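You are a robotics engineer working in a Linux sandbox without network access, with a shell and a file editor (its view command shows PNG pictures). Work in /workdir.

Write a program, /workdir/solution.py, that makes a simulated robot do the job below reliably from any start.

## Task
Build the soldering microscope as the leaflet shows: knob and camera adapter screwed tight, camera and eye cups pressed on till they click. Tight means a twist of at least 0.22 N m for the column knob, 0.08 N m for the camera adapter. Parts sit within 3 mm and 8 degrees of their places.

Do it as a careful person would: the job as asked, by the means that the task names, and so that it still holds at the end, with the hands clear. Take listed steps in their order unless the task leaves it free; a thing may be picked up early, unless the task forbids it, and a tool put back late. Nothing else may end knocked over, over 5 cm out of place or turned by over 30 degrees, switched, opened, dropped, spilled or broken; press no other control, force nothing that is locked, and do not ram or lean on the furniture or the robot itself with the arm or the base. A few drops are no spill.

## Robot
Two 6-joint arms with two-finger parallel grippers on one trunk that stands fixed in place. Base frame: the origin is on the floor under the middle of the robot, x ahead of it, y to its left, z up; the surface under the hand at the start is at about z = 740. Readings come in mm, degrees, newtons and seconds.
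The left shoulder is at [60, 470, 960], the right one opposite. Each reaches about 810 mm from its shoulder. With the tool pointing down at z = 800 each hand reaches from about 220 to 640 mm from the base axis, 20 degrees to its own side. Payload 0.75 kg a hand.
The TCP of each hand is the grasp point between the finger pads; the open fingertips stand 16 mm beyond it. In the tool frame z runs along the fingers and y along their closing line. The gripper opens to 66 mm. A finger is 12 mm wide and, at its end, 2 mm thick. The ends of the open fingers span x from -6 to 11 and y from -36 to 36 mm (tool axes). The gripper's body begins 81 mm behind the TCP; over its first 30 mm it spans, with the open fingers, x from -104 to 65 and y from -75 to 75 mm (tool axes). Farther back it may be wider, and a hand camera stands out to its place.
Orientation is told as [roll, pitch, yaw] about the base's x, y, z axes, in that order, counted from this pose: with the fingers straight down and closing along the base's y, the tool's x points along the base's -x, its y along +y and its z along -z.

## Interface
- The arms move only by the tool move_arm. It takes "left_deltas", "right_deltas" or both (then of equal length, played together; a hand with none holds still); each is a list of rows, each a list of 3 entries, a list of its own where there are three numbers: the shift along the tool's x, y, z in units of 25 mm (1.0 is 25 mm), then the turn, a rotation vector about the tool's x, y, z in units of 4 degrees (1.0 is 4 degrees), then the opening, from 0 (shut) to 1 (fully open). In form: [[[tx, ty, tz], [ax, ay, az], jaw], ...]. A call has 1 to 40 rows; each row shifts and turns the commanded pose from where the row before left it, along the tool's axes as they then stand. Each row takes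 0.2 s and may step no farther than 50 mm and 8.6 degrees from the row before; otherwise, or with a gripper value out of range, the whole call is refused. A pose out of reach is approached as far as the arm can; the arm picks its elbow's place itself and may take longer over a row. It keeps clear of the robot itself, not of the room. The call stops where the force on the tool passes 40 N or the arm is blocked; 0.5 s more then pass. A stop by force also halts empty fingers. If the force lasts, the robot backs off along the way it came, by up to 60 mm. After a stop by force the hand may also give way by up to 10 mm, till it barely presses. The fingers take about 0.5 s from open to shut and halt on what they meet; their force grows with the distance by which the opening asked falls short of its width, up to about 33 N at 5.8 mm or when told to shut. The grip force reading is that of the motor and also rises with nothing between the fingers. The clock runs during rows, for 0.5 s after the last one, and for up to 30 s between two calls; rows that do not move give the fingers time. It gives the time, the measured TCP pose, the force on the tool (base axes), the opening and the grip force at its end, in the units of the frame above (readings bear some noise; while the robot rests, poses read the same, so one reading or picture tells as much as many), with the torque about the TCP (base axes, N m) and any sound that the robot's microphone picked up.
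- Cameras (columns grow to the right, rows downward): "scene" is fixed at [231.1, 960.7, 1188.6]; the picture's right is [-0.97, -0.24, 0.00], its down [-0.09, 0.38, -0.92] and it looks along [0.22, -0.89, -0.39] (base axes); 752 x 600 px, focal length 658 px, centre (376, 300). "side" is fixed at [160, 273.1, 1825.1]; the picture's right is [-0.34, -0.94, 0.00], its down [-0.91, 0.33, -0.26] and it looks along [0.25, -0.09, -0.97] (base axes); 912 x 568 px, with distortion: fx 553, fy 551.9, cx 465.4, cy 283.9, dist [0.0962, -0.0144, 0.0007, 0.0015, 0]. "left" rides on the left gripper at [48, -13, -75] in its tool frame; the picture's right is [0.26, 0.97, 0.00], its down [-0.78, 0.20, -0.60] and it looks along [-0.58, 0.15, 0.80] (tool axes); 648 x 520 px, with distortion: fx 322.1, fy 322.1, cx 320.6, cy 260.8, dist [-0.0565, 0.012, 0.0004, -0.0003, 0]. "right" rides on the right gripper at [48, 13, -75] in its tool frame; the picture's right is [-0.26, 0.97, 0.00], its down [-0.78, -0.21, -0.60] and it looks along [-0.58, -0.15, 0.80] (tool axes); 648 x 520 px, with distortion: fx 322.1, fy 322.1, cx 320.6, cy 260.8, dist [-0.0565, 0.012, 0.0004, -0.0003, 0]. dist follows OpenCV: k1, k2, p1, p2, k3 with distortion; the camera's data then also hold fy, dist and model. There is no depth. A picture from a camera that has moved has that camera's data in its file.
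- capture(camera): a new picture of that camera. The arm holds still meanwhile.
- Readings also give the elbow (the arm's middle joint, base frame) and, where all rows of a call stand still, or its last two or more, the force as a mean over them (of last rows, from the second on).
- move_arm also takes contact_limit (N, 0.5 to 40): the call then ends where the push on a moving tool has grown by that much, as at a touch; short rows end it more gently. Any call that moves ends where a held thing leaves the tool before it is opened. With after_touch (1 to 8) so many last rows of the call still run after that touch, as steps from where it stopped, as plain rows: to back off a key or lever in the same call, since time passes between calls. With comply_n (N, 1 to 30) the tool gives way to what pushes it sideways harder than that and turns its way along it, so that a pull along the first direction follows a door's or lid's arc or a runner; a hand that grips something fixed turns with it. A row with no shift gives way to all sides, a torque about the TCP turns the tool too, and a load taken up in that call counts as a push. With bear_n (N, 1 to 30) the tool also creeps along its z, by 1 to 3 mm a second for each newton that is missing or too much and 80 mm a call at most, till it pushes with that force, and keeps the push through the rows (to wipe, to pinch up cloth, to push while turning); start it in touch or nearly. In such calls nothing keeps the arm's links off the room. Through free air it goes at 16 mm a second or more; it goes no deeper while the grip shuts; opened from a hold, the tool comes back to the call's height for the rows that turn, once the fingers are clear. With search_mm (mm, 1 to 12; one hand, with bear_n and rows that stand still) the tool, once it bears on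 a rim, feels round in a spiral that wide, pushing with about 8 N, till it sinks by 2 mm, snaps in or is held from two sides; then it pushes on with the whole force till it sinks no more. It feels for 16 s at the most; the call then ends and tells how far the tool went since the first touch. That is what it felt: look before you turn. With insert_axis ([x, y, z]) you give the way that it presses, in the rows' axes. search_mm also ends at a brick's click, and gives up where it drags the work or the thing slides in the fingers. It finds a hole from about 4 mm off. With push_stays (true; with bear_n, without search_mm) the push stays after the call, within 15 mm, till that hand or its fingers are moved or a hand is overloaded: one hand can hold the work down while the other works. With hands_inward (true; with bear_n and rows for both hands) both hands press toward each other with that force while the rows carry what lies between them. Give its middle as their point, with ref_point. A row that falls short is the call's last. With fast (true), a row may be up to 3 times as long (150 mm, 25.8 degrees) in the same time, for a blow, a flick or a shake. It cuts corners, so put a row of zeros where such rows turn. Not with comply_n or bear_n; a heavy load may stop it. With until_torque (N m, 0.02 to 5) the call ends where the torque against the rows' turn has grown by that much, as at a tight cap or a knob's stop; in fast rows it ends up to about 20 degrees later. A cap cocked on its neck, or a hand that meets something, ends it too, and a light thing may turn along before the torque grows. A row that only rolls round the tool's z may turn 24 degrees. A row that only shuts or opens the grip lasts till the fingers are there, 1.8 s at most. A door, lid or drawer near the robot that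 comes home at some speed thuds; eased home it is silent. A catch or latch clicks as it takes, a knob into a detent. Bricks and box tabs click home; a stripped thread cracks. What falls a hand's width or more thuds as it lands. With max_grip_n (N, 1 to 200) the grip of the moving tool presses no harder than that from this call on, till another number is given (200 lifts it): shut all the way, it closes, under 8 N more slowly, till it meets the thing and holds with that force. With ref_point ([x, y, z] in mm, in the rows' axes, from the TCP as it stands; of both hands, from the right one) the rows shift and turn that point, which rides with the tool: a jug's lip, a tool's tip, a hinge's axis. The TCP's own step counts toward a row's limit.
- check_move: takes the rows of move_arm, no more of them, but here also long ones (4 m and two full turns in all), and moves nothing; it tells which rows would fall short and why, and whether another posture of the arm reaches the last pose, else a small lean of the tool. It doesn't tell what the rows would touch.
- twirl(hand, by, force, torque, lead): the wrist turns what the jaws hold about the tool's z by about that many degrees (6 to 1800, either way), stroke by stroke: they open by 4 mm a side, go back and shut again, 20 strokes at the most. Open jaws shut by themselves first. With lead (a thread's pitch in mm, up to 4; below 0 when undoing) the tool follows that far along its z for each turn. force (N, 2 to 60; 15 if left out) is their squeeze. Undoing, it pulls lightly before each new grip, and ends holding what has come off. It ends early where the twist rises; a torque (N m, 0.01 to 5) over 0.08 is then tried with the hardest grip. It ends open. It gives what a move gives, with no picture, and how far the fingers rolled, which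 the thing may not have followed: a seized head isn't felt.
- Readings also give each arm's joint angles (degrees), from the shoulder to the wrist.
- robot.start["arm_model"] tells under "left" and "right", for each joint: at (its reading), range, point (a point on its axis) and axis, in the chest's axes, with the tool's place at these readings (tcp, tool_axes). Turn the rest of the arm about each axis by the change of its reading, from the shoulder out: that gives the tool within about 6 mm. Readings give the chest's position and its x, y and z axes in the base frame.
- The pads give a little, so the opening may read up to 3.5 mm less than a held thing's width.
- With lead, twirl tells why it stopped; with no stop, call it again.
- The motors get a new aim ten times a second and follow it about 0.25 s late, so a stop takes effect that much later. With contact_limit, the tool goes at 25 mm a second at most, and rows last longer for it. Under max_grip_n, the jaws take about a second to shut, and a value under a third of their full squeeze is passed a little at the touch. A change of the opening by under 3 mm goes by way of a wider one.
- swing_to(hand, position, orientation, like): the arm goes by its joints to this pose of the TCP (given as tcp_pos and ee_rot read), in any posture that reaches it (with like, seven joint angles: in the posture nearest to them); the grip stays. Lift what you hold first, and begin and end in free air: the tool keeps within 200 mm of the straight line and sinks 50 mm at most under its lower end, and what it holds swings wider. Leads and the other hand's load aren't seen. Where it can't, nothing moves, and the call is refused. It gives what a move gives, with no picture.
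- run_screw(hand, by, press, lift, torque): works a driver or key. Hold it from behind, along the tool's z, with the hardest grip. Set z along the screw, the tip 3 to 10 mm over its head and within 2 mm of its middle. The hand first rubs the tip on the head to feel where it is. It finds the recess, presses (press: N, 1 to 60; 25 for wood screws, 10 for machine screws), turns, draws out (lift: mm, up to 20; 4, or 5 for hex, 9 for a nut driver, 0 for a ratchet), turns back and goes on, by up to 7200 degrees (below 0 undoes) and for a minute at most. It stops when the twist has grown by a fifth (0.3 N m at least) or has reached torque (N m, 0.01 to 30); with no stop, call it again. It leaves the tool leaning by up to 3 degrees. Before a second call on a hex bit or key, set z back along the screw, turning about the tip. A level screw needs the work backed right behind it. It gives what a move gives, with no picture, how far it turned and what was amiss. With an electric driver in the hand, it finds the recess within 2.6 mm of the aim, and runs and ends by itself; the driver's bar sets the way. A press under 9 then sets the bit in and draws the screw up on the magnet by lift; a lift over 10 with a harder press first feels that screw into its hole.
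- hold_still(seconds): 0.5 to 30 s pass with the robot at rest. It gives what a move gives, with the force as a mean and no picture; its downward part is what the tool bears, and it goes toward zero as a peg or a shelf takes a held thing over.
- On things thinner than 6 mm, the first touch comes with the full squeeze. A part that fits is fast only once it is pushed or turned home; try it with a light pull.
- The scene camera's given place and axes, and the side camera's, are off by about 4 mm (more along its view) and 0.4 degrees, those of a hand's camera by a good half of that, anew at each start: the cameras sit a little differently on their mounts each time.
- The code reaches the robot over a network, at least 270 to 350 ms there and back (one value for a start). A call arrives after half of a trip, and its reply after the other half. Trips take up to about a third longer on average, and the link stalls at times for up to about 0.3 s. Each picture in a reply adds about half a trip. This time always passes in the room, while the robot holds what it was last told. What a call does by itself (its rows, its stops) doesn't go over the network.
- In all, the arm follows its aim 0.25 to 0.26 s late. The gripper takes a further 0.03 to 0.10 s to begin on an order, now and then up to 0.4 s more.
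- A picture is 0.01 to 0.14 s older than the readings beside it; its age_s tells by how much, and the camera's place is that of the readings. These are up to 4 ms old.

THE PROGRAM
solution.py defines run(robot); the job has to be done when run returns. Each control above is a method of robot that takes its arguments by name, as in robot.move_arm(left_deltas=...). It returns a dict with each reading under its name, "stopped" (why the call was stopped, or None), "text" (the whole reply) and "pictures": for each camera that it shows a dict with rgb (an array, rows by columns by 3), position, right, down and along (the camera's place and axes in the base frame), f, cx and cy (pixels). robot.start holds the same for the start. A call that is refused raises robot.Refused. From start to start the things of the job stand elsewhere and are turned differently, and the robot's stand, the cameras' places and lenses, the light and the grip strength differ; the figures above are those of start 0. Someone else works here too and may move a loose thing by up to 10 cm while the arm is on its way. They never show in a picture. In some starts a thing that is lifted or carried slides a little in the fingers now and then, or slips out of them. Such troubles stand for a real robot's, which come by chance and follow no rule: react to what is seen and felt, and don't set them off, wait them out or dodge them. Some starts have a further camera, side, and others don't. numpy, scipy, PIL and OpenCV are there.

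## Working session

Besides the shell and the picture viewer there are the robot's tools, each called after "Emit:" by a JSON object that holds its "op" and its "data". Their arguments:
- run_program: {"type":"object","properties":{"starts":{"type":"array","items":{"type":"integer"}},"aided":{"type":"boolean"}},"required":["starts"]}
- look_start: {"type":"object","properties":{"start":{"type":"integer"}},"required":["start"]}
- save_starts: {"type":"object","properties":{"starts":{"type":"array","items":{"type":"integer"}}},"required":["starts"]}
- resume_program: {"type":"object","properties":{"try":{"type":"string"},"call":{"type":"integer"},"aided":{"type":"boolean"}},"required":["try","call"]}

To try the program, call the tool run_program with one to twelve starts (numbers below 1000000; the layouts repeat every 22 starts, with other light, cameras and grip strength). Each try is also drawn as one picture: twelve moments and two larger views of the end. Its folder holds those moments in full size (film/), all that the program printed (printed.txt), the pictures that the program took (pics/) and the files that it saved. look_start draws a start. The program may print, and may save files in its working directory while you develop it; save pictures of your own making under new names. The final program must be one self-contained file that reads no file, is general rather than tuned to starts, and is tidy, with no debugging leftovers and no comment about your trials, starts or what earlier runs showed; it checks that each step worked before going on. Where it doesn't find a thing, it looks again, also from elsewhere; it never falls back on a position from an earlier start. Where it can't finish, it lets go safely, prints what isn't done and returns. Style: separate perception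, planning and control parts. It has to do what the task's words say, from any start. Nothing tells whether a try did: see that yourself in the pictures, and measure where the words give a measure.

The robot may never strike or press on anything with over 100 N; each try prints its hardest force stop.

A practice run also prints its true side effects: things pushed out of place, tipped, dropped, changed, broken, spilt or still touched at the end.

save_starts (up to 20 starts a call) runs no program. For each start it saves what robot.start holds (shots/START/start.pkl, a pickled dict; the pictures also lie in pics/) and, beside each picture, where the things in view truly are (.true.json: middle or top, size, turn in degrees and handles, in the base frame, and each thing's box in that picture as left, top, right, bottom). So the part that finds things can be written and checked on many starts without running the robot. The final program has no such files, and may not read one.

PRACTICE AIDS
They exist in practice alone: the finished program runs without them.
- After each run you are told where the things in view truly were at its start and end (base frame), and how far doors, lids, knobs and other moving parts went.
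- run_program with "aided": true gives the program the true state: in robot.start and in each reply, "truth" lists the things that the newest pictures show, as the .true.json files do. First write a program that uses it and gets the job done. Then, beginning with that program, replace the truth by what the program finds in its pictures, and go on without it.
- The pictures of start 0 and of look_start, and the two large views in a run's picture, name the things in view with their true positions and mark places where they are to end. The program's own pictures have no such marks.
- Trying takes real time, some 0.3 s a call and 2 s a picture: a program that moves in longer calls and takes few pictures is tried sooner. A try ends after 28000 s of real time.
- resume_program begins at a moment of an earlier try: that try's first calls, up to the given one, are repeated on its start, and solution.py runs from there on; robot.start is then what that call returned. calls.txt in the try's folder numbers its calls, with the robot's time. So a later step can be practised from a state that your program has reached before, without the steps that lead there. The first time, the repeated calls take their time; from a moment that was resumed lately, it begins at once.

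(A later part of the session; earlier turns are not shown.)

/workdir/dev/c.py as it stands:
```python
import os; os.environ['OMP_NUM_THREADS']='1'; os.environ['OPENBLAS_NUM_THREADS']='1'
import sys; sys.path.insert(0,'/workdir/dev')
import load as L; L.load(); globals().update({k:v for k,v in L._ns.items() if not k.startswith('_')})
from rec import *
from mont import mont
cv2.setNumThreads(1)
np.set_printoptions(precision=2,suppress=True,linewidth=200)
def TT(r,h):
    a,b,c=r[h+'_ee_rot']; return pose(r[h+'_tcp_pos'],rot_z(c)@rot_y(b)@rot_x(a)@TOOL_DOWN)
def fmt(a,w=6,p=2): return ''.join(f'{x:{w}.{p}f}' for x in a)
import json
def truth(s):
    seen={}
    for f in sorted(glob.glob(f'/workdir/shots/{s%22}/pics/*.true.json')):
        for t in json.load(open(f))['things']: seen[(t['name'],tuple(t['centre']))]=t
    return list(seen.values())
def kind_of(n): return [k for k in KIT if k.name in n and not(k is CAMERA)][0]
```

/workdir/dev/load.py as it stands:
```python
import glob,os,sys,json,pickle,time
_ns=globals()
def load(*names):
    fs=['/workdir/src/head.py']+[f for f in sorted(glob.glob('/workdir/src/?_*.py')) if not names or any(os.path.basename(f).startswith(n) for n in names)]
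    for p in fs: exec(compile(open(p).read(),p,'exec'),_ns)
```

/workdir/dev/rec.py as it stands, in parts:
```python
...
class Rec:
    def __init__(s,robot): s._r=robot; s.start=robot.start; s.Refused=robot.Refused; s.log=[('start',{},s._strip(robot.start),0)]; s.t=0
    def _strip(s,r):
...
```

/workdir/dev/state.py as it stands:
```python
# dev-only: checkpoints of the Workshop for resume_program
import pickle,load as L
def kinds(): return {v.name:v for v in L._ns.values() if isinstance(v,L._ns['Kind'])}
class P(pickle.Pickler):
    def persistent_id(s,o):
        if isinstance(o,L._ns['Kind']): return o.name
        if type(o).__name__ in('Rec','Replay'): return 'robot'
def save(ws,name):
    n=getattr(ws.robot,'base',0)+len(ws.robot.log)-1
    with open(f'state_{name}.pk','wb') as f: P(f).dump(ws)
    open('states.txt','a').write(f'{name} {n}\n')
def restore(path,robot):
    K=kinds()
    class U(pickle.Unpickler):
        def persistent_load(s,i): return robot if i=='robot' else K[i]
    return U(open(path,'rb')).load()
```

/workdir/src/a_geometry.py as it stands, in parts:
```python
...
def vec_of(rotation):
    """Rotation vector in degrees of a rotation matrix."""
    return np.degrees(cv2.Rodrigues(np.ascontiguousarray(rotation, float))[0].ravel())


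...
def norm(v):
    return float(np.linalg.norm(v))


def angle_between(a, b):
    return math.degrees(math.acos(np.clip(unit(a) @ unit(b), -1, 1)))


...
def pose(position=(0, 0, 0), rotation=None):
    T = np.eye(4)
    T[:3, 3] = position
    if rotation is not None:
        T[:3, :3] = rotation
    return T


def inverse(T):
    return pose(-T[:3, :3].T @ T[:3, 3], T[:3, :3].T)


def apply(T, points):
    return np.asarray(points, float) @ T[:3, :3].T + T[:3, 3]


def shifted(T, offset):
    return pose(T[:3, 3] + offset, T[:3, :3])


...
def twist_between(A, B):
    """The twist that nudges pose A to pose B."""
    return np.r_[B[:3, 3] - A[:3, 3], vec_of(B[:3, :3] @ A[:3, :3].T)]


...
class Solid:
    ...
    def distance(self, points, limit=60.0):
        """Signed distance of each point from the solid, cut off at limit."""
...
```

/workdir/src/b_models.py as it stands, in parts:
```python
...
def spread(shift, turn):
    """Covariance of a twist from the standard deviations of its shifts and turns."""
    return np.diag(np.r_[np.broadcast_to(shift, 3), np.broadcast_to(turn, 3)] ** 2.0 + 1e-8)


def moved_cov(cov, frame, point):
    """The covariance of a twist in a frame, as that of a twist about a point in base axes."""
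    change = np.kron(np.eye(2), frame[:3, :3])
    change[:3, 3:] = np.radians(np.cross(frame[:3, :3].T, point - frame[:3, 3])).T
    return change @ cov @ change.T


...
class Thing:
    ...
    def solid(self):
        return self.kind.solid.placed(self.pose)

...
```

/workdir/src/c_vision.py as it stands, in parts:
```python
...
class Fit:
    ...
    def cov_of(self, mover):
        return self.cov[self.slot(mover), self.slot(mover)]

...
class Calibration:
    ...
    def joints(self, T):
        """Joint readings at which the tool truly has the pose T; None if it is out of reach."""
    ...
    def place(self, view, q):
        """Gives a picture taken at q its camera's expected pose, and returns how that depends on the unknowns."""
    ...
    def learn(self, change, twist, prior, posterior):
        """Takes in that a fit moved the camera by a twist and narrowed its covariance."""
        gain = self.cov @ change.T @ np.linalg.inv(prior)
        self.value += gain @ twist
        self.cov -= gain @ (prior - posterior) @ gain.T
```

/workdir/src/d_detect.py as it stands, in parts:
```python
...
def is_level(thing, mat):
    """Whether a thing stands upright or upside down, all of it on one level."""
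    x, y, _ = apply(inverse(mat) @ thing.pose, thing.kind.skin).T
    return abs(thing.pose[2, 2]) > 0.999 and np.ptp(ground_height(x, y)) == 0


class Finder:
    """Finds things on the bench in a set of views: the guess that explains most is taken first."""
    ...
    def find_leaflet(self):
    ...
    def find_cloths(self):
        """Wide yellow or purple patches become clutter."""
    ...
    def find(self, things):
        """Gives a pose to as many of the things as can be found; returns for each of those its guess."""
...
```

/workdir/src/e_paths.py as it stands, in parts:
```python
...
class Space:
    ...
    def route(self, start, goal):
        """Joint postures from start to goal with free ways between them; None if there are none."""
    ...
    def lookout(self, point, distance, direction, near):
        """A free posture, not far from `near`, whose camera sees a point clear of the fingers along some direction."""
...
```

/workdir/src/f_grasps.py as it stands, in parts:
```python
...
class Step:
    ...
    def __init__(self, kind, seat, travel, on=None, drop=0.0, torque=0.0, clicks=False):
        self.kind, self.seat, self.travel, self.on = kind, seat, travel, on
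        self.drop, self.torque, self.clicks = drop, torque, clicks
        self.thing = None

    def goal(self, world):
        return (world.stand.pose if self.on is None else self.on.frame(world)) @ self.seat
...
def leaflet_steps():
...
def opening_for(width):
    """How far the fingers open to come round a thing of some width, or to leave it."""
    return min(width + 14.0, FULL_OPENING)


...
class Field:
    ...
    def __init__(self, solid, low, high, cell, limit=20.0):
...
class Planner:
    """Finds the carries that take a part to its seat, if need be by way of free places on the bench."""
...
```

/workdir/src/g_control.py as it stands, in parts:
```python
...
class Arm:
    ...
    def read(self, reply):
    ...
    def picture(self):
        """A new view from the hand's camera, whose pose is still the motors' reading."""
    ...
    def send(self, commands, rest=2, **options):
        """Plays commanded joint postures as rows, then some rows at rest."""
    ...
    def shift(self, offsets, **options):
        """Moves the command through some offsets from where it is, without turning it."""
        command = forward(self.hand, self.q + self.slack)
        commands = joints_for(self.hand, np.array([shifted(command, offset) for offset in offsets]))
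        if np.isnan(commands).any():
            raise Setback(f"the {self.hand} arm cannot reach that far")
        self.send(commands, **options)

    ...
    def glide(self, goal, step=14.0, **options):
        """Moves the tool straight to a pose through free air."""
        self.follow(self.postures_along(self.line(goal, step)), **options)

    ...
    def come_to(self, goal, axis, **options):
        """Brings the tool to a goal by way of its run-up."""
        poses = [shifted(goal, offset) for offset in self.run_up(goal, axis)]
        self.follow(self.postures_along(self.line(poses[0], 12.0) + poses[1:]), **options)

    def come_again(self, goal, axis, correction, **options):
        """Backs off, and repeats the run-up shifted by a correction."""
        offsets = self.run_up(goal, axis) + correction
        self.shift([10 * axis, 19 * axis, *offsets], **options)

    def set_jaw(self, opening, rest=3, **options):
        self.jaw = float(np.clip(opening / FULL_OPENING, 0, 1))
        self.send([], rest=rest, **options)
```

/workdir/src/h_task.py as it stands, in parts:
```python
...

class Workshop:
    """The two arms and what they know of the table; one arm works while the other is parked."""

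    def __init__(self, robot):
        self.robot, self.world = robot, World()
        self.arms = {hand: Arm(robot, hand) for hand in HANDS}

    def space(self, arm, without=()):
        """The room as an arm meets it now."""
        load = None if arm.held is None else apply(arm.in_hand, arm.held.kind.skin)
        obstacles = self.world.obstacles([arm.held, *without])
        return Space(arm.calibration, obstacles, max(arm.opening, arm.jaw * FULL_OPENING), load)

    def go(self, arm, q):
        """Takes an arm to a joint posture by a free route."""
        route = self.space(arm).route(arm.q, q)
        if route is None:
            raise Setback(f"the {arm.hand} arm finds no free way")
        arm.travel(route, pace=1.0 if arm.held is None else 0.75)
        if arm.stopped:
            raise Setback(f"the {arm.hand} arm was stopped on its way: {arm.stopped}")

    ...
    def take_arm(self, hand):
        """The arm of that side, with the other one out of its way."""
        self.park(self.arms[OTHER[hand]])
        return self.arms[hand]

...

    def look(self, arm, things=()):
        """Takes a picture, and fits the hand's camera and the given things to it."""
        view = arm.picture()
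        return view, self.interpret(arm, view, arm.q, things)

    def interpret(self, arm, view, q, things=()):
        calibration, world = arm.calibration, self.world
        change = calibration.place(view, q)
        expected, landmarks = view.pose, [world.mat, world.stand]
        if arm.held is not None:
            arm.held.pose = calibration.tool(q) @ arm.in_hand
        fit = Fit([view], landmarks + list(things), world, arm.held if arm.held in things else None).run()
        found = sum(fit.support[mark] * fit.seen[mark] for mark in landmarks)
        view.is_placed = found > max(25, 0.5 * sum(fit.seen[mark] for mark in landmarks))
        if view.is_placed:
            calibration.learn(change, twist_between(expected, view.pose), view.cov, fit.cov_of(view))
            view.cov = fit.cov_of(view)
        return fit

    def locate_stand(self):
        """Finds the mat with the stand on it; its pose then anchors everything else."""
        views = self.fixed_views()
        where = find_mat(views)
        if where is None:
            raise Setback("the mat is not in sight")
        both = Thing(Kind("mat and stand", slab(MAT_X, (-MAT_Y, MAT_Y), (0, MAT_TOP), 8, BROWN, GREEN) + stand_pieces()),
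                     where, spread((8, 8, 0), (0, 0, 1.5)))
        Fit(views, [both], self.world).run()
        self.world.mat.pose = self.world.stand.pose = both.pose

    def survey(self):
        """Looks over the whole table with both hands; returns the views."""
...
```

```bash
cd /workdir && python - <<'E'
p='src/h_task.py'; s=open(p).read()
i=s.index('    def look(self'); j=s.index('    def locate_stand')
s=s[:i]+'''    def look(self, arm, things=()):
        """Takes a picture, and fits the hand's camera, what it holds, the assembly and the given things to it."""
        view, world = arm.picture(), self.world
        seated = sorted((t for t in world.parts if t.seated), key=lambda t: t.solid.distance(arm.tool[None, :3, 3], 999)[0])
        things = list(dict.fromkeys([*things, *seated[:4], *[arm.held] * (arm.held is not None)]))
        return self.interpret(arm, view, arm.q, things)

    def interpret(self, arm, view, q, things=()):
        calibration, world, held = arm.calibration, self.world, arm.held
        change = calibration.place(view, q)
        expected, before = view.pose, {thing: thing.pose for thing in things}
        if held is not None:
            held.pose = calibration.tool(q) @ arm.in_hand
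            held.cov = moved_cov(IN_HAND, calibration.tool(q), held.middle)
        fit = Fit([view], [world.mat, world.stand] + list(things), world, held).run()
        marks = [thing for thing in fit.things if thing is not held]
        view.is_placed = sum(fit.support[t] * fit.seen[t] for t in marks) > max(25, 0.5 * sum(fit.seen[t] for t in marks))
        if held is not None and fit.support[held] > 0.5:
            arm.in_hand = calibration.mount @ inverse(view.pose) @ held.pose
        if view.is_placed:
            calibration.learn(change, twist_between(expected, view.pose), view.cov, fit.cov_of(view))
            view.cov = fit.cov_of(view)
        for thing in things:
            if not view.is_placed or fit.support[thing] < 0.5:
                thing.pose = before[thing]
        if held is not None:
            held.pose = calibration.tool(q) @ arm.in_hand
        return fit

'''+s[j:]
s=s.replace('''class Workshop:''','''IN_HAND, SEATED = spread((1.2, 0.6, 1.2), (1.5, 2.5, 1.5)), spread(0.3, (0.2, 0.2, 0.6))


class Workshop:''')
s=s.replace('''        self.arms = {hand: Arm(robot, hand) for hand in HANDS}
''','''        self.arms = {hand: Arm(robot, hand) for hand in HANDS}
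        self.steps = leaflet_steps()
''')
s=s.replace('''        route = self.space(arm).route(arm.q, q)
''','''        route = None if q is None else self.space(arm).route(arm.q, q)
''')
s+='''
    def take_stock(self):
        world, views = self.world, self.survey()
        world.clutter = []
        finder = Finder(views, world)
        finder.find_leaflet()
        finder.find_cloths()
        finder.find(world.parts)

    def plan(self, step):
        calibrations = {hand: arm.calibration for hand, arm in self.arms.items()}
        things = [step.thing] if step.thing else [t for t in self.world.parts if t.kind is step.kind and not t.seated and t.pose is not None]
        options = [(*Planner(self.world, calibrations, thing).plan(step), thing) for thing in things]
        _, move, step.thing = min(options, key=lambda option: option[0])
        return move

    def loosen(self, thing, shift=2.0):
        level = is_level(thing, self.world.mat.pose)
        thing.cov = spread((shift, shift, 0.3), (0.3, 0.3, 3)) if level else spread((shift, shift, 1), 3)

    def pick(self, thing, move):
        arm = self.take_arm(move.hand)
        arm.jaw = opening_for(move.width) / FULL_OPENING

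        def tool(back):
            return thing.pose @ move.grip @ pose(-back * UP)

        sight = (tool(0) @ arm.calibration.mount)[:3, 2] * [0.7, 0.7, 1]
        self.go(arm, self.space(arm).lookout(thing.middle, 190, sight, arm.calibration.joints(tool(30))))
        self.loosen(thing)
        fit = self.look(arm, [thing])
        note("far", thing, fit)
        self.go(arm, arm.calibration.joints(tool(32)))
        self.loosen(thing, 1.5)
        fit = self.look(arm, [thing])
        note("near", thing, fit)
        arm.glide(tool(0), 8.0)
        note("in", twist_between(tool(0), arm.tool))
        if norm(twist_between(tool(0), arm.tool)[:3]) > 1.2:
            arm.glide(tool(0))
            note("in", twist_between(tool(0), arm.tool))
        grip = inverse(arm.tool) @ thing.pose
        arm.set_jaw(0, 5)
        note("shut", move.width, arm.opening)
        centre = apply(inverse(move.grip), move.grip[:3, 3])
        arm.held, arm.in_hand = thing, shifted(grip, [0, centre[1] - apply(grip, move.grip[:3, 3])[1], 0])
        arm.glide(shifted(arm.tool, 50 * UP))
        before = arm.in_hand
        fit = self.look(arm)
        note("held", thing, fit, twist_between(before, arm.in_hand))
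        return arm

    def let_go(self, arm, width):
        arm.set_jaw(opening_for(width), 4)
        thing, arm.held = arm.held, None
        arm.glide(arm.tool @ pose(-38 * UP), 10.0)
        return thing

    def set_down(self, arm, move):
        def tool(rise):
            return shifted(move.goal, rise * UP) @ inverse(arm.in_hand)

        self.go(arm, arm.calibration.joints(tool(30)))
        self.look(arm)
        arm.glide(tool(-1.0), 7.0)
        note("down", twist_between(tool(0), arm.tool), arm.force)
        thing = self.let_go(arm, move.width)
        self.loosen(thing)
        note("set", thing, self.look(arm, [thing]))

    def insert(self, arm, step, move):
        world, thing = self.world, step.thing
        turn = inverse(step.goal(world)) @ move.goal
        mouth = apply(inverse(turn), step.mouth)

        def tool(rise):
            return step.goal(world) @ pose(rise * UP) @ turn @ inverse(arm.in_hand)

        def off():
            return apply(inverse(step.goal(world)), apply(thing.pose, mouth)) - step.mouth

        def lean():
            return vec_of((inverse(step.goal(world)) @ thing.pose @ inverse(turn))[:3, :3])

        axis, hover = step.goal(world)[:3, 2], step.travel + 3
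        self.go(arm, arm.calibration.joints(tool(hover + 22)))
        note("above", thing, self.look(arm), off(), lean())
        arm.come_to(tool(hover), axis)
        note("came", off(), lean())
        for _ in range(4):
            note("hover", thing, self.look(arm), off(), lean())
            if norm(off()[:2]) < 0.3:
                break
            arm.come_again(tool(hover), axis, step.goal(world)[:3, :3] @ (hover * UP - off()))
            note("again", off(), lean())
        depth = off()[2] - max(step.travel - 7, -2)
        arm.shift([-axis * d for d in np.linspace(0, depth, 7)[1:]])
        note("entered", off(), lean(), arm.force)
        note("look", thing, self.look(arm), off(), lean())
        if off()[2] > step.travel - 2:
            arm.send([], rest=5, bear_n=8, search_mm=3, insert_axis=(-axis @ arm.tool[:3, :3]).tolist())
            note("searched", arm.stopped, arm.text.split("\\n")[-1], off(), lean(), arm.force)
            note("look", thing, self.look(arm), off(), lean())
        if off()[2] > 6:
            arm.glide(tool(2), 8.0)
            note("slid", arm.stopped, off(), lean(), arm.force)
        arm.shift([-axis * d for d in np.linspace(0, max(off()[2], 0) + 6, 6)[1:]])
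        note("pressed", arm.stopped, off(), lean(), arm.force)
        note("look", thing, self.look(arm), off(), lean())
        arm.shift([axis * 3, axis * 5])
        self.let_go(arm, move.width)
        thing.cov = spread(1.5, 2.0)
        note("left", thing, self.look(arm, [thing]), off(), lean())
        thing.cov, thing.seated = SEATED, True

    def do(self, step):
        while True:
            move = self.plan(step)
            note("==", step.kind.name, move.hand, move.is_final, angle_between((move.goal @ move.grip)[:3, 2], -UP))
            arm = self.pick(step.thing, move)
            checkpoint(self, f"{self.steps.index(step)}held", move)
            if move.is_final:
                return self.insert(arm, step, move)
            self.set_down(arm, move)
'''
open(p,'w').write(s)
p='src/f_grasps.py'; s=open(p).read()
s=s.replace('''        self.thing = None

    def goal''','''        self.mouth, self.thing = np.array([COLUMN_X * (kind in (RING_LIGHT, FOCUS_ARM)), 0.0, 0.0]), None

    def goal''')
open(p,'w').write(s)
E
cat >> dev/c.py <<'E'
import state
def note(*a):
    out=[]; th=None
    for x in a:
        if isinstance(x,Thing): th=x
        elif isinstance(x,Fit): out.append(f"[{'' if th is None else f'{x.support.get(th,0):.2f}/{x.seen.get(th,0)} '}bg {sum(x.support[t]*x.seen[t] for t in x.things if t is not th):.0f}/{sum(x.seen[t] for t in x.things if t is not th)}]")
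        elif isinstance(x,np.ndarray): out.append('('+' '.join(f'{v:.1f}' for v in x.ravel())+')')
        elif isinstance(x,float): out.append(f'{x:.1f}')
        else: out.append(str(x))
    r=Rec.current
    open('notes.txt','a').write((f'{r.base+len(r.log)-1} ' if r else '')+' '.join(out)+'\n')
def checkpoint(ws,name,extra=None):
    ws.extra=extra; state.save(ws,name)
L._ns.update(note=note,checkpoint=checkpoint)
E
python - <<'E'
p='/workdir/dev/rec.py'; s=open(p).read()
s=s.replace("    def __init__(s,robot): s._r=robot;","    current=None\n    def __init__(s,robot,base=0): Rec.current=s; s.base=base; s._r=robot;")
open(p,'w').write(s)
p='/workdir/dev/state.py'; s=open(p).read()
s=s.replace("def kinds()","import sys,types\ndef kinds()")
open(p,'w').write(s)
E
cat > solution.py <<'E'
import sys; sys.path.insert(0,'/workdir/dev')
from c import *
def run(robot):
    w=Workshop(Rec(robot)); w.locate_stand(); w.take_stock()
    for i,st in enumerate(w.steps[:10]):
        checkpoint(w,str(i)); w.do(st)
E
```

```text
(no output)
```

Emit:
{"op": "run_program", "data": {"starts": [12,8]}}

```text
start 12: the program crashed; ended at 366 s after 146 calls; force stops 0; side effects: none; picture: runs/013_start12/film.png
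truly, at the start (base frame, mm): blue stage plate middle [314.0, 388.0, 753.0], turned 153.0 degrees; stage clip middle [550.0, 459.0, 748.0], turned 115.0 degrees; stage clip middle [594.0, 201.0, 748.0], turned 2.0 degrees; yellow spot lamp middle [269.0, -87.0, 782.0], turned 56.0 degrees; yellow spot lamp middle [381.0, -167.0, 782.0], turned 157.0 degrees; ring light middle [460.0, 205.0, 761.0], turned -90.0 degrees; red guard lens middle [347.0, -377.0, 758.0], turned -58.0 degrees; brass spacer sleeve middle [423.0, -354.0, 760.0], turned 120.0 degrees; focus arm middle [463.0, 325.0, 771.0], turned -90.0 degrees; black column washer middle [272.0, -272.0, 758.0], turned -90.0 degrees; zoom body middle [308.0, -171.0, 788.0], turned 165.0 degrees; prism head middle [518.0, -331.0, 781.0], turned -89.0 degrees; eyepiece middle [417.0, -298.0, 773.0], turned 92.0 degrees; eyepiece middle [277.0, 44.0, 773.0], turned 59.0 degrees; column knob middle [314.0, -479.0, 752.0], turned -97.0 degrees; camera adapter middle [447.0, -448.0, 756.0], turned -178.0 degrees
truly, at the end (base frame, mm): blue stage plate middle [404.0, -8.0, 769.0], turned -91.0 degrees; stage clip middle [522.0, 547.0, 748.0], turned 132.0 degrees; stage clip middle [427.0, -38.0, 776.0], turned -109.0 degrees; yellow spot lamp middle [269.0, -87.0, 782.0], turned 56.0 degrees; yellow spot lamp middle [381.0, -167.0, 782.0], turned 157.0 degrees; ring light middle [460.0, 205.0, 761.0], turned -90.0 degrees; red guard lens middle [347.0, -377.0, 758.0], turned -58.0 degrees; brass spacer sleeve middle [423.0, -354.0, 760.0], turned 120.0 degrees; focus arm middle [463.0, 325.0, 771.0], turned -90.0 degrees; black column washer middle [272.0, -272.0, 758.0], turned -90.0 degrees; zoom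 body middle [308.0, -171.0, 788.0], turned 165.0 degrees; prism head middle [518.0, -331.0, 781.0], turned -89.0 degrees; eyepiece middle [417.0, -298.0, 773.0], turned 92.0 degrees; eyepiece middle [277.0, 44.0, 773.0], turned 59.0 degrees; column knob middle [314.0, -479.0, 752.0], turned -97.0 degrees; camera adapter middle [447.0, -448.0, 756.0], turned -178.0 degrees
Traceback (most recent call last):
  File "solution.py", line 6, in run
    checkpoint(w,str(i)); w.do(st)
                          ~~~~^^^^
  File "/workdir/src/h_task.py", line 230, in do
    arm = self.pick(step.thing, move)
  File "/workdir/src/h_task.py", line 143, in pick
    self.go(arm, arm.calibration.joints(tool(32)))
    ~~~~~~~^^^^^^^^^^^^^^^^^^^^^^^^^^^^^^^^^^^^^^^
  File "/workdir/src/h_task.py", line 27, in go
    raise Setback(f"the {arm.hand} arm finds no free way")
load.Setback: the right arm finds no free way

start 8: the program crashed; ended at 390 s after 140 calls; force stops 0; side effects: none; picture: runs/013_start8/film.png
truly, at the start (base frame, mm): blue stage plate middle [310.0, 164.0, 753.0], turned -85.0 degrees; stage clip middle [271.0, -152.0, 752.0], turned -108.0 degrees; stage clip middle [612.0, -85.0, 757.0], turned 104.0 degrees; yellow spot lamp middle [421.0, 30.0, 782.0], turned -135.0 degrees; yellow spot lamp middle [663.0, -310.0, 773.0], turned -118.0 degrees; ring light middle [542.0, 47.0, 761.0], turned 133.0 degrees; red guard lens middle [430.0, -443.0, 758.0], turned 54.0 degrees; brass spacer sleeve middle [467.0, -517.0, 760.0], turned 7.0 degrees; focus arm middle [499.0, 233.0, 768.0], turned 163.0 degrees; black column washer middle [322.0, -472.0, 758.0], turned -90.0 degrees; zoom body middle [635.0, -431.0, 779.0], turned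 -103.0 degrees; prism head middle [541.0, -462.0, 781.0], turned 89.0 degrees; eyepiece middle [514.0, -80.0, 773.0], turned -166.0 degrees; eyepiece middle [486.0, -739.0, 755.0], turned -175.0 degrees; column knob middle [678.0, -528.0, 752.0], turned -28.0 degrees; camera adapter middle [580.0, -578.0, 768.0], turned -167.0 degrees
truly, at the end (base frame, mm): blue stage plate middle [391.0, -194.0, 771.0], turned -92.0 degrees; stage clip middle [476.0, -244.0, 775.0], turned -89.0 degrees; stage clip middle [388.0, -534.0, 757.0], turned 2.0 degrees; yellow spot lamp middle [421.0, 30.0, 782.0], turned -135.0 degrees; yellow spot lamp middle [663.0, -310.0, 773.0], turned -118.0 degrees; ring light middle [542.0, 47.0, 761.0], turned 133.0 degrees; red guard lens middle [430.0, -443.0, 758.0], turned 54.0 degrees; brass spacer sleeve middle [467.0, -517.0, 760.0], turned 7.0 degrees; focus arm middle [499.0, 233.0, 768.0], turned 163.0 degrees; black column washer middle [322.0, -472.0, 758.0], turned -90.0 degrees; zoom body middle [635.0, -431.0, 779.0], turned -103.0 degrees; prism head middle [541.0, -462.0, 781.0], turned 89.0 degrees; eyepiece middle [514.0, -80.0, 773.0], turned -166.0 degrees; eyepiece middle [486.0, -739.0, 755.0], turned -175.0 degrees; column knob middle [678.0, -528.0, 752.0], turned -28.0 degrees; camera adapter middle [580.0, -578.0, 768.0], turned -167.0 degrees
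Traceback (most recent call last):
  File "solution.py", line 6, in run
    checkpoint(w,str(i)); w.do(st)
                          ~~~~^^^^
  File "/workdir/src/h_task.py", line 234, in do
    self.set_down(arm, move)
    ~~~~~~~~~~~~~^^^^^^^^^^^
  File "/workdir/src/h_task.py", line 173, in set_down
    self.go(arm, arm.calibration.joints(tool(30)))
    ~~~~~~~^^^^^^^^^^^^^^^^^^^^^^^^^^^^^^^^^^^^^^^
  File "/workdir/src/h_task.py", line 30, in go
    raise Setback(f"the {arm.hand} arm was stopped on its way: {arm.stopped}")
load.Setback: the right arm was stopped on its way: stopped in row 37 (right hand): the held thing left the tool; the commanded pose is now the measured one
```

```bash
cd /workdir && cat runs/013_start12/notes.txt; echo; cat runs/013_start8/notes.txt
```

```text
58 == stage plate left True 20.0
61 far [0.91/132 bg 59/64]
63 near [0.97/181 bg 30/31]
64 in (-1.1 0.8 -1.4 -0.0 0.2 -0.5)
65 in (2.7 -1.1 2.2 -0.2 -0.5 0.4)
66 shut 56 54.7
68 held [0.88/171 bg 30/34] (0.0 -0.1 -0.1 0.9 0.5 0.5)
70 above [0.77/182 bg 248/248] (-1.5 6.6 20.7) (8.4 -0.2 -0.7)
71 came (-3.2 -7.2 25.2) (0.6 0.2 -0.6)
72 hover [0.46/103 bg 212/212] (-3.1 -7.7 25.2) (0.6 0.1 -0.5)
73 again (1.2 -2.9 14.4) (0.2 -0.3 -0.3)
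74 hover [0.61/108 bg 177/194] (3.6 0.0 8.2) (-2.0 -4.7 -3.0)
75 again (-1.2 0.5 6.7) (-1.9 -4.6 -2.9)
76 hover [0.95/105 bg 178/197] (3.2 3.2 5.8) (1.8 -2.6 -5.0)
77 again (0.4 0.5 8.7) (1.9 -2.5 -5.0)
78 hover [0.93/101 bg 195/208] (2.9 3.1 6.0) (2.5 -2.2 -5.0)
79 again (0.1 0.1 8.1) (2.5 -2.2 -4.9)
80 entered (0.7 -0.3 -0.3) (2.5 -2.3 -4.9) (-1.6 1.6 3.0)
81 look [0.46/80 bg 172/209] (0.7 -0.7 -0.3) (2.4 -2.3 -4.9)
82 pressed None (1.2 -1.1 -0.8) (2.1 -2.3 -4.8) (-4.6 6.4 10.5)
83 look [0.97/98 bg 173/186] (3.6 2.4 5.1) (3.9 -3.4 -4.7)
87 left [0.83/161 bg 264/269] (1.3 0.6 5.2) (7.8 -0.9 -1.9)
87 == stage clip left True 30.0
89 far [0.92/90 bg 10/10]
91 near [0.90/145 bg 10/11]
92 in (3.7 -0.5 -0.1 0.1 -0.3 -0.1)
93 in (-3.2 2.1 -4.9 0.3 0.9 0.0)
94 shut 16 15.0
96 held [0.37/205 bg 21/22] (0.0 0.0 0.0 0.0 0.0 0.0)
98 above [0.35/200 bg 315/335] (0.8 1.6 34.4) (0.7 -0.7 -0.4)
99 came (-0.4 1.3 8.6) (0.3 0.1 0.2)
100 hover [0.40/195 bg 290/327] (-0.2 1.2 8.8) (0.2 0.1 0.3)
101 again (-0.5 -1.4 13.3) (-0.1 0.2 0.3)
102 hover [0.44/197 bg 296/324] (-0.3 -1.5 13.2) (-0.1 0.1 0.3)
103 again (-0.2 0.8 9.0) (0.1 0.2 0.4)
104 hover [0.41/200 bg 292/324] (-0.2 0.5 9.2) (0.1 0.2 0.3)
105 again (-0.4 0.7 11.2) (0.1 0.2 0.4)
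106 hover [0.40/194 bg 295/326] (-0.2 0.5 11.4) (0.1 0.2 0.4)
107 again (0.4 -0.6 12.5) (-0.1 0.2 0.3)
108 entered (0.5 -0.8 1.5) (-0.1 0.1 0.4) (-0.9 -0.2 2.2)
109 look [0.49/197 bg 271/312] (0.7 -0.9 1.0) (-0.1 0.0 0.4)
110 pressed None (1.0 -1.3 -0.2) (-0.2 0.0 0.4) (-5.9 8.3 10.8)
111 look [0.45/194 bg 281/318] (1.3 -1.5 0.0) (-0.3 -0.1 0.4)
115 left [0.44/133 bg 327/365] (2.0 0.2 -1.2) (-0.1 -0.3 0.6)
115 == stage clip left True 20.0
117 far [0.91/69 bg 34/34]
119 near [0.01/96 bg 34/34]
120 in (-1.1 -0.2 -0.0 -0.0 0.3 -0.1)
121 shut 16 0.3
123 held [0.00/0 bg 41/41] (0.0 0.0 0.0 0.0 0.0 0.0)
126 above [0.00/0 bg 270/306] (0.9 6.1 28.7) (1.6 -0.6 0.4)
127 came (1.0 0.4 10.7) (-0.2 -0.1 0.0)
128 hover [0.00/0 bg 241/263] (1.1 0.1 10.5) (-0.1 -0.2 0.1)
129 again (-1.0 1.1 8.9) (0.1 0.2 -0.1)
130 hover [0.00/0 bg 230/258] (-0.8 0.9 9.1) (0.1 0.0 -0.1)
131 again (-1.0 0.1 10.7) (0.1 0.1 -0.1)
132 hover [0.00/0 bg 237/264] (-1.0 -0.5 10.7) (0.1 0.0 -0.1)
133 again (0.3 0.1 11.8) (0.0 0.1 -0.2)
134 hover [0.00/0 bg 245/269] (0.4 -0.2 11.8) (0.0 0.0 -0.2)
135 again (0.4 -0.2 11.9) (0.0 0.1 -0.3)
136 entered (0.1 0.6 1.2) (0.1 0.2 -0.1) (-3.1 3.2 4.3)
137 look [0.00/0 bg 214/230] (0.3 0.4 1.2) (0.1 0.0 -0.0)
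138 pressed None (0.5 0.1 1.2) (0.1 -0.1 0.0) (-9.0 9.5 12.4)
139 look [0.00/0 bg 212/231] (0.6 -0.1 1.5) (0.1 -0.2 -0.0)
143 left [0.52/42 bg 373/467] (-4.5 -2.1 -1.9) (0.1 -1.5 -1.2)
143 == spot lamp right True 40.0
146 far [0.59/73 bg 207/276]

58 == stage plate right True 40.0
60 far [0.98/138 bg 29/35]
62 near [0.94/201 bg 22/26]
63 in (2.1 0.4 -0.3 -0.2 0.2 -0.1)
64 in (0.6 -0.2 -3.1 -0.2 -0.0 -0.0)
65 shut 56 55.4
67 held [0.58/251 bg 10/10] (-0.6 -0.0 0.1 0.1 -0.1 0.0)
69 above [0.77/252 bg 228/259] (-1.7 5.4 34.6) (2.0 -0.1 0.1)
70 came (-0.3 1.3 6.9) (-0.1 0.0 0.2)
71 hover [0.76/252 bg 209/242] (-0.5 1.1 6.7) (-0.2 0.2 0.2)
72 again (0.1 0.7 7.0) (-0.1 0.2 0.3)
73 hover [0.76/251 bg 216/244] (0.1 0.4 6.5) (-0.2 0.2 0.3)
74 again (0.5 0.9 8.3) (-0.1 0.1 0.4)
75 hover [0.77/251 bg 210/241] (0.2 0.5 8.2) (-0.2 0.1 0.3)
76 again (0.3 -0.4 7.5) (-0.1 0.1 0.3)
77 hover [0.77/251 bg 214/249] (0.2 -0.6 6.9) (-0.2 0.1 0.3)
78 again (0.2 0.2 8.9) (-0.1 0.1 0.4)
79 entered (2.0 0.9 4.5) (0.4 -0.2 0.3) (-9.4 -5.1 12.2)
80 look [0.72/202 bg 210/240] (1.8 1.7 3.9) (0.4 -1.0 0.4)
81 searched None chest axes: [[1.0, 0.0, 0.0001], [0.0, 1.0, 0.0], [-0.0001, 0.0, 1.0]] (1.3 2.4 3.2) (0.6 -3.2 1.5) (8.4 -3.4 8.7)
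82 look [0.72/201 bg 210/238] (1.1 1.6 3.3) (0.2 -3.5 1.3)
83 pressed None (1.4 2.3 3.0) (0.6 -3.9 1.5) (-3.0 -11.1 22.2)
84 look [0.70/198 bg 220/260] (1.5 2.4 2.7) (0.5 -3.9 1.7)
88 left [0.18/245 bg 233/339] (6.0 1.9 3.3) (0.4 -4.1 0.6)
88 == stage clip right False 40.0
90 far [0.79/52 bg 256/343]
92 near [0.71/85 bg 91/132]
93 in (2.7 2.6 2.5 0.4 -0.5 0.5)
94 in (0.3 -0.3 -0.1 -0.0 -0.0 -0.5)
95 shut 16 14.7
97 held [0.70/98 bg 55/91] (2.2 -2.4 1.1 1.0 5.4 5.3)
100 down (-0.0 1.6 -0.9 0.0 0.1 0.1) (-0.4 1.6 4.1)
103 set [0.65/83 bg 36/36]
103 == stage clip right True 40.0
105 far [0.76/55 bg 37/37]
107 near [0.76/107 bg 28/28]
108 in (-0.3 -0.2 0.2 -0.0 -0.0 0.2)
109 shut 16 14.9
111 held [0.90/78 bg 26/26] (0.8 -0.5 0.0 2.5 2.8 1.8)
114 above [0.91/77 bg 250/293] (-0.2 -6.8 29.0) (0.6 -0.7 -1.1)
115 came (-0.8 0.8 10.8) (0.1 0.4 0.2)
116 hover [0.92/77 bg 250/290] (-0.9 1.1 11.2) (1.3 -0.3 0.2)
117 again (1.6 1.1 12.1) (1.5 -0.6 0.3)
118 hover [0.92/76 bg 243/299] (1.3 1.2 12.4) (1.9 -1.1 0.3)
119 again (-0.8 -0.1 9.8) (1.7 -0.8 0.5)
120 hover [0.92/75 bg 248/290] (-1.4 0.0 9.6) (2.0 -0.9 0.6)
121 again (1.1 -1.4 11.3) (2.1 -1.0 0.5)
122 hover [0.92/78 bg 248/298] (0.8 -1.3 11.0) (2.1 -0.9 0.5)
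123 again (1.0 -0.1 11.3) (2.2 -0.9 0.5)
124 entered (0.4 -0.2 0.8) (2.1 -0.9 0.5) (-1.6 -1.6 3.6)
125 look [0.86/70 bg 224/269] (-0.4 0.2 1.8) (3.0 0.4 0.6)
126 pressed None (0.9 -0.1 1.4) (3.0 -0.2 0.2) (-9.6 -4.8 16.4)
127 look [0.86/63 bg 228/271] (0.2 0.3 1.3) (3.5 -0.3 0.5)
131 left [0.88/64 bg 245/321] (-1.3 -0.1 -5.3) (3.3 9.7 0.2)
131 == stage clip right False 30.0
133 far [0.88/78 bg 102/114]
135 near [0.79/80 bg 83/83]
136 in (0.4 1.0 0.2 -0.1 0.1 -0.0)
137 shut 16 15.1
139 held [0.91/124 bg 130/133] (0.0 -0.9 0.6 0.1 1.3 1.0)
```

View /workdir/runs/013_start8/film.png

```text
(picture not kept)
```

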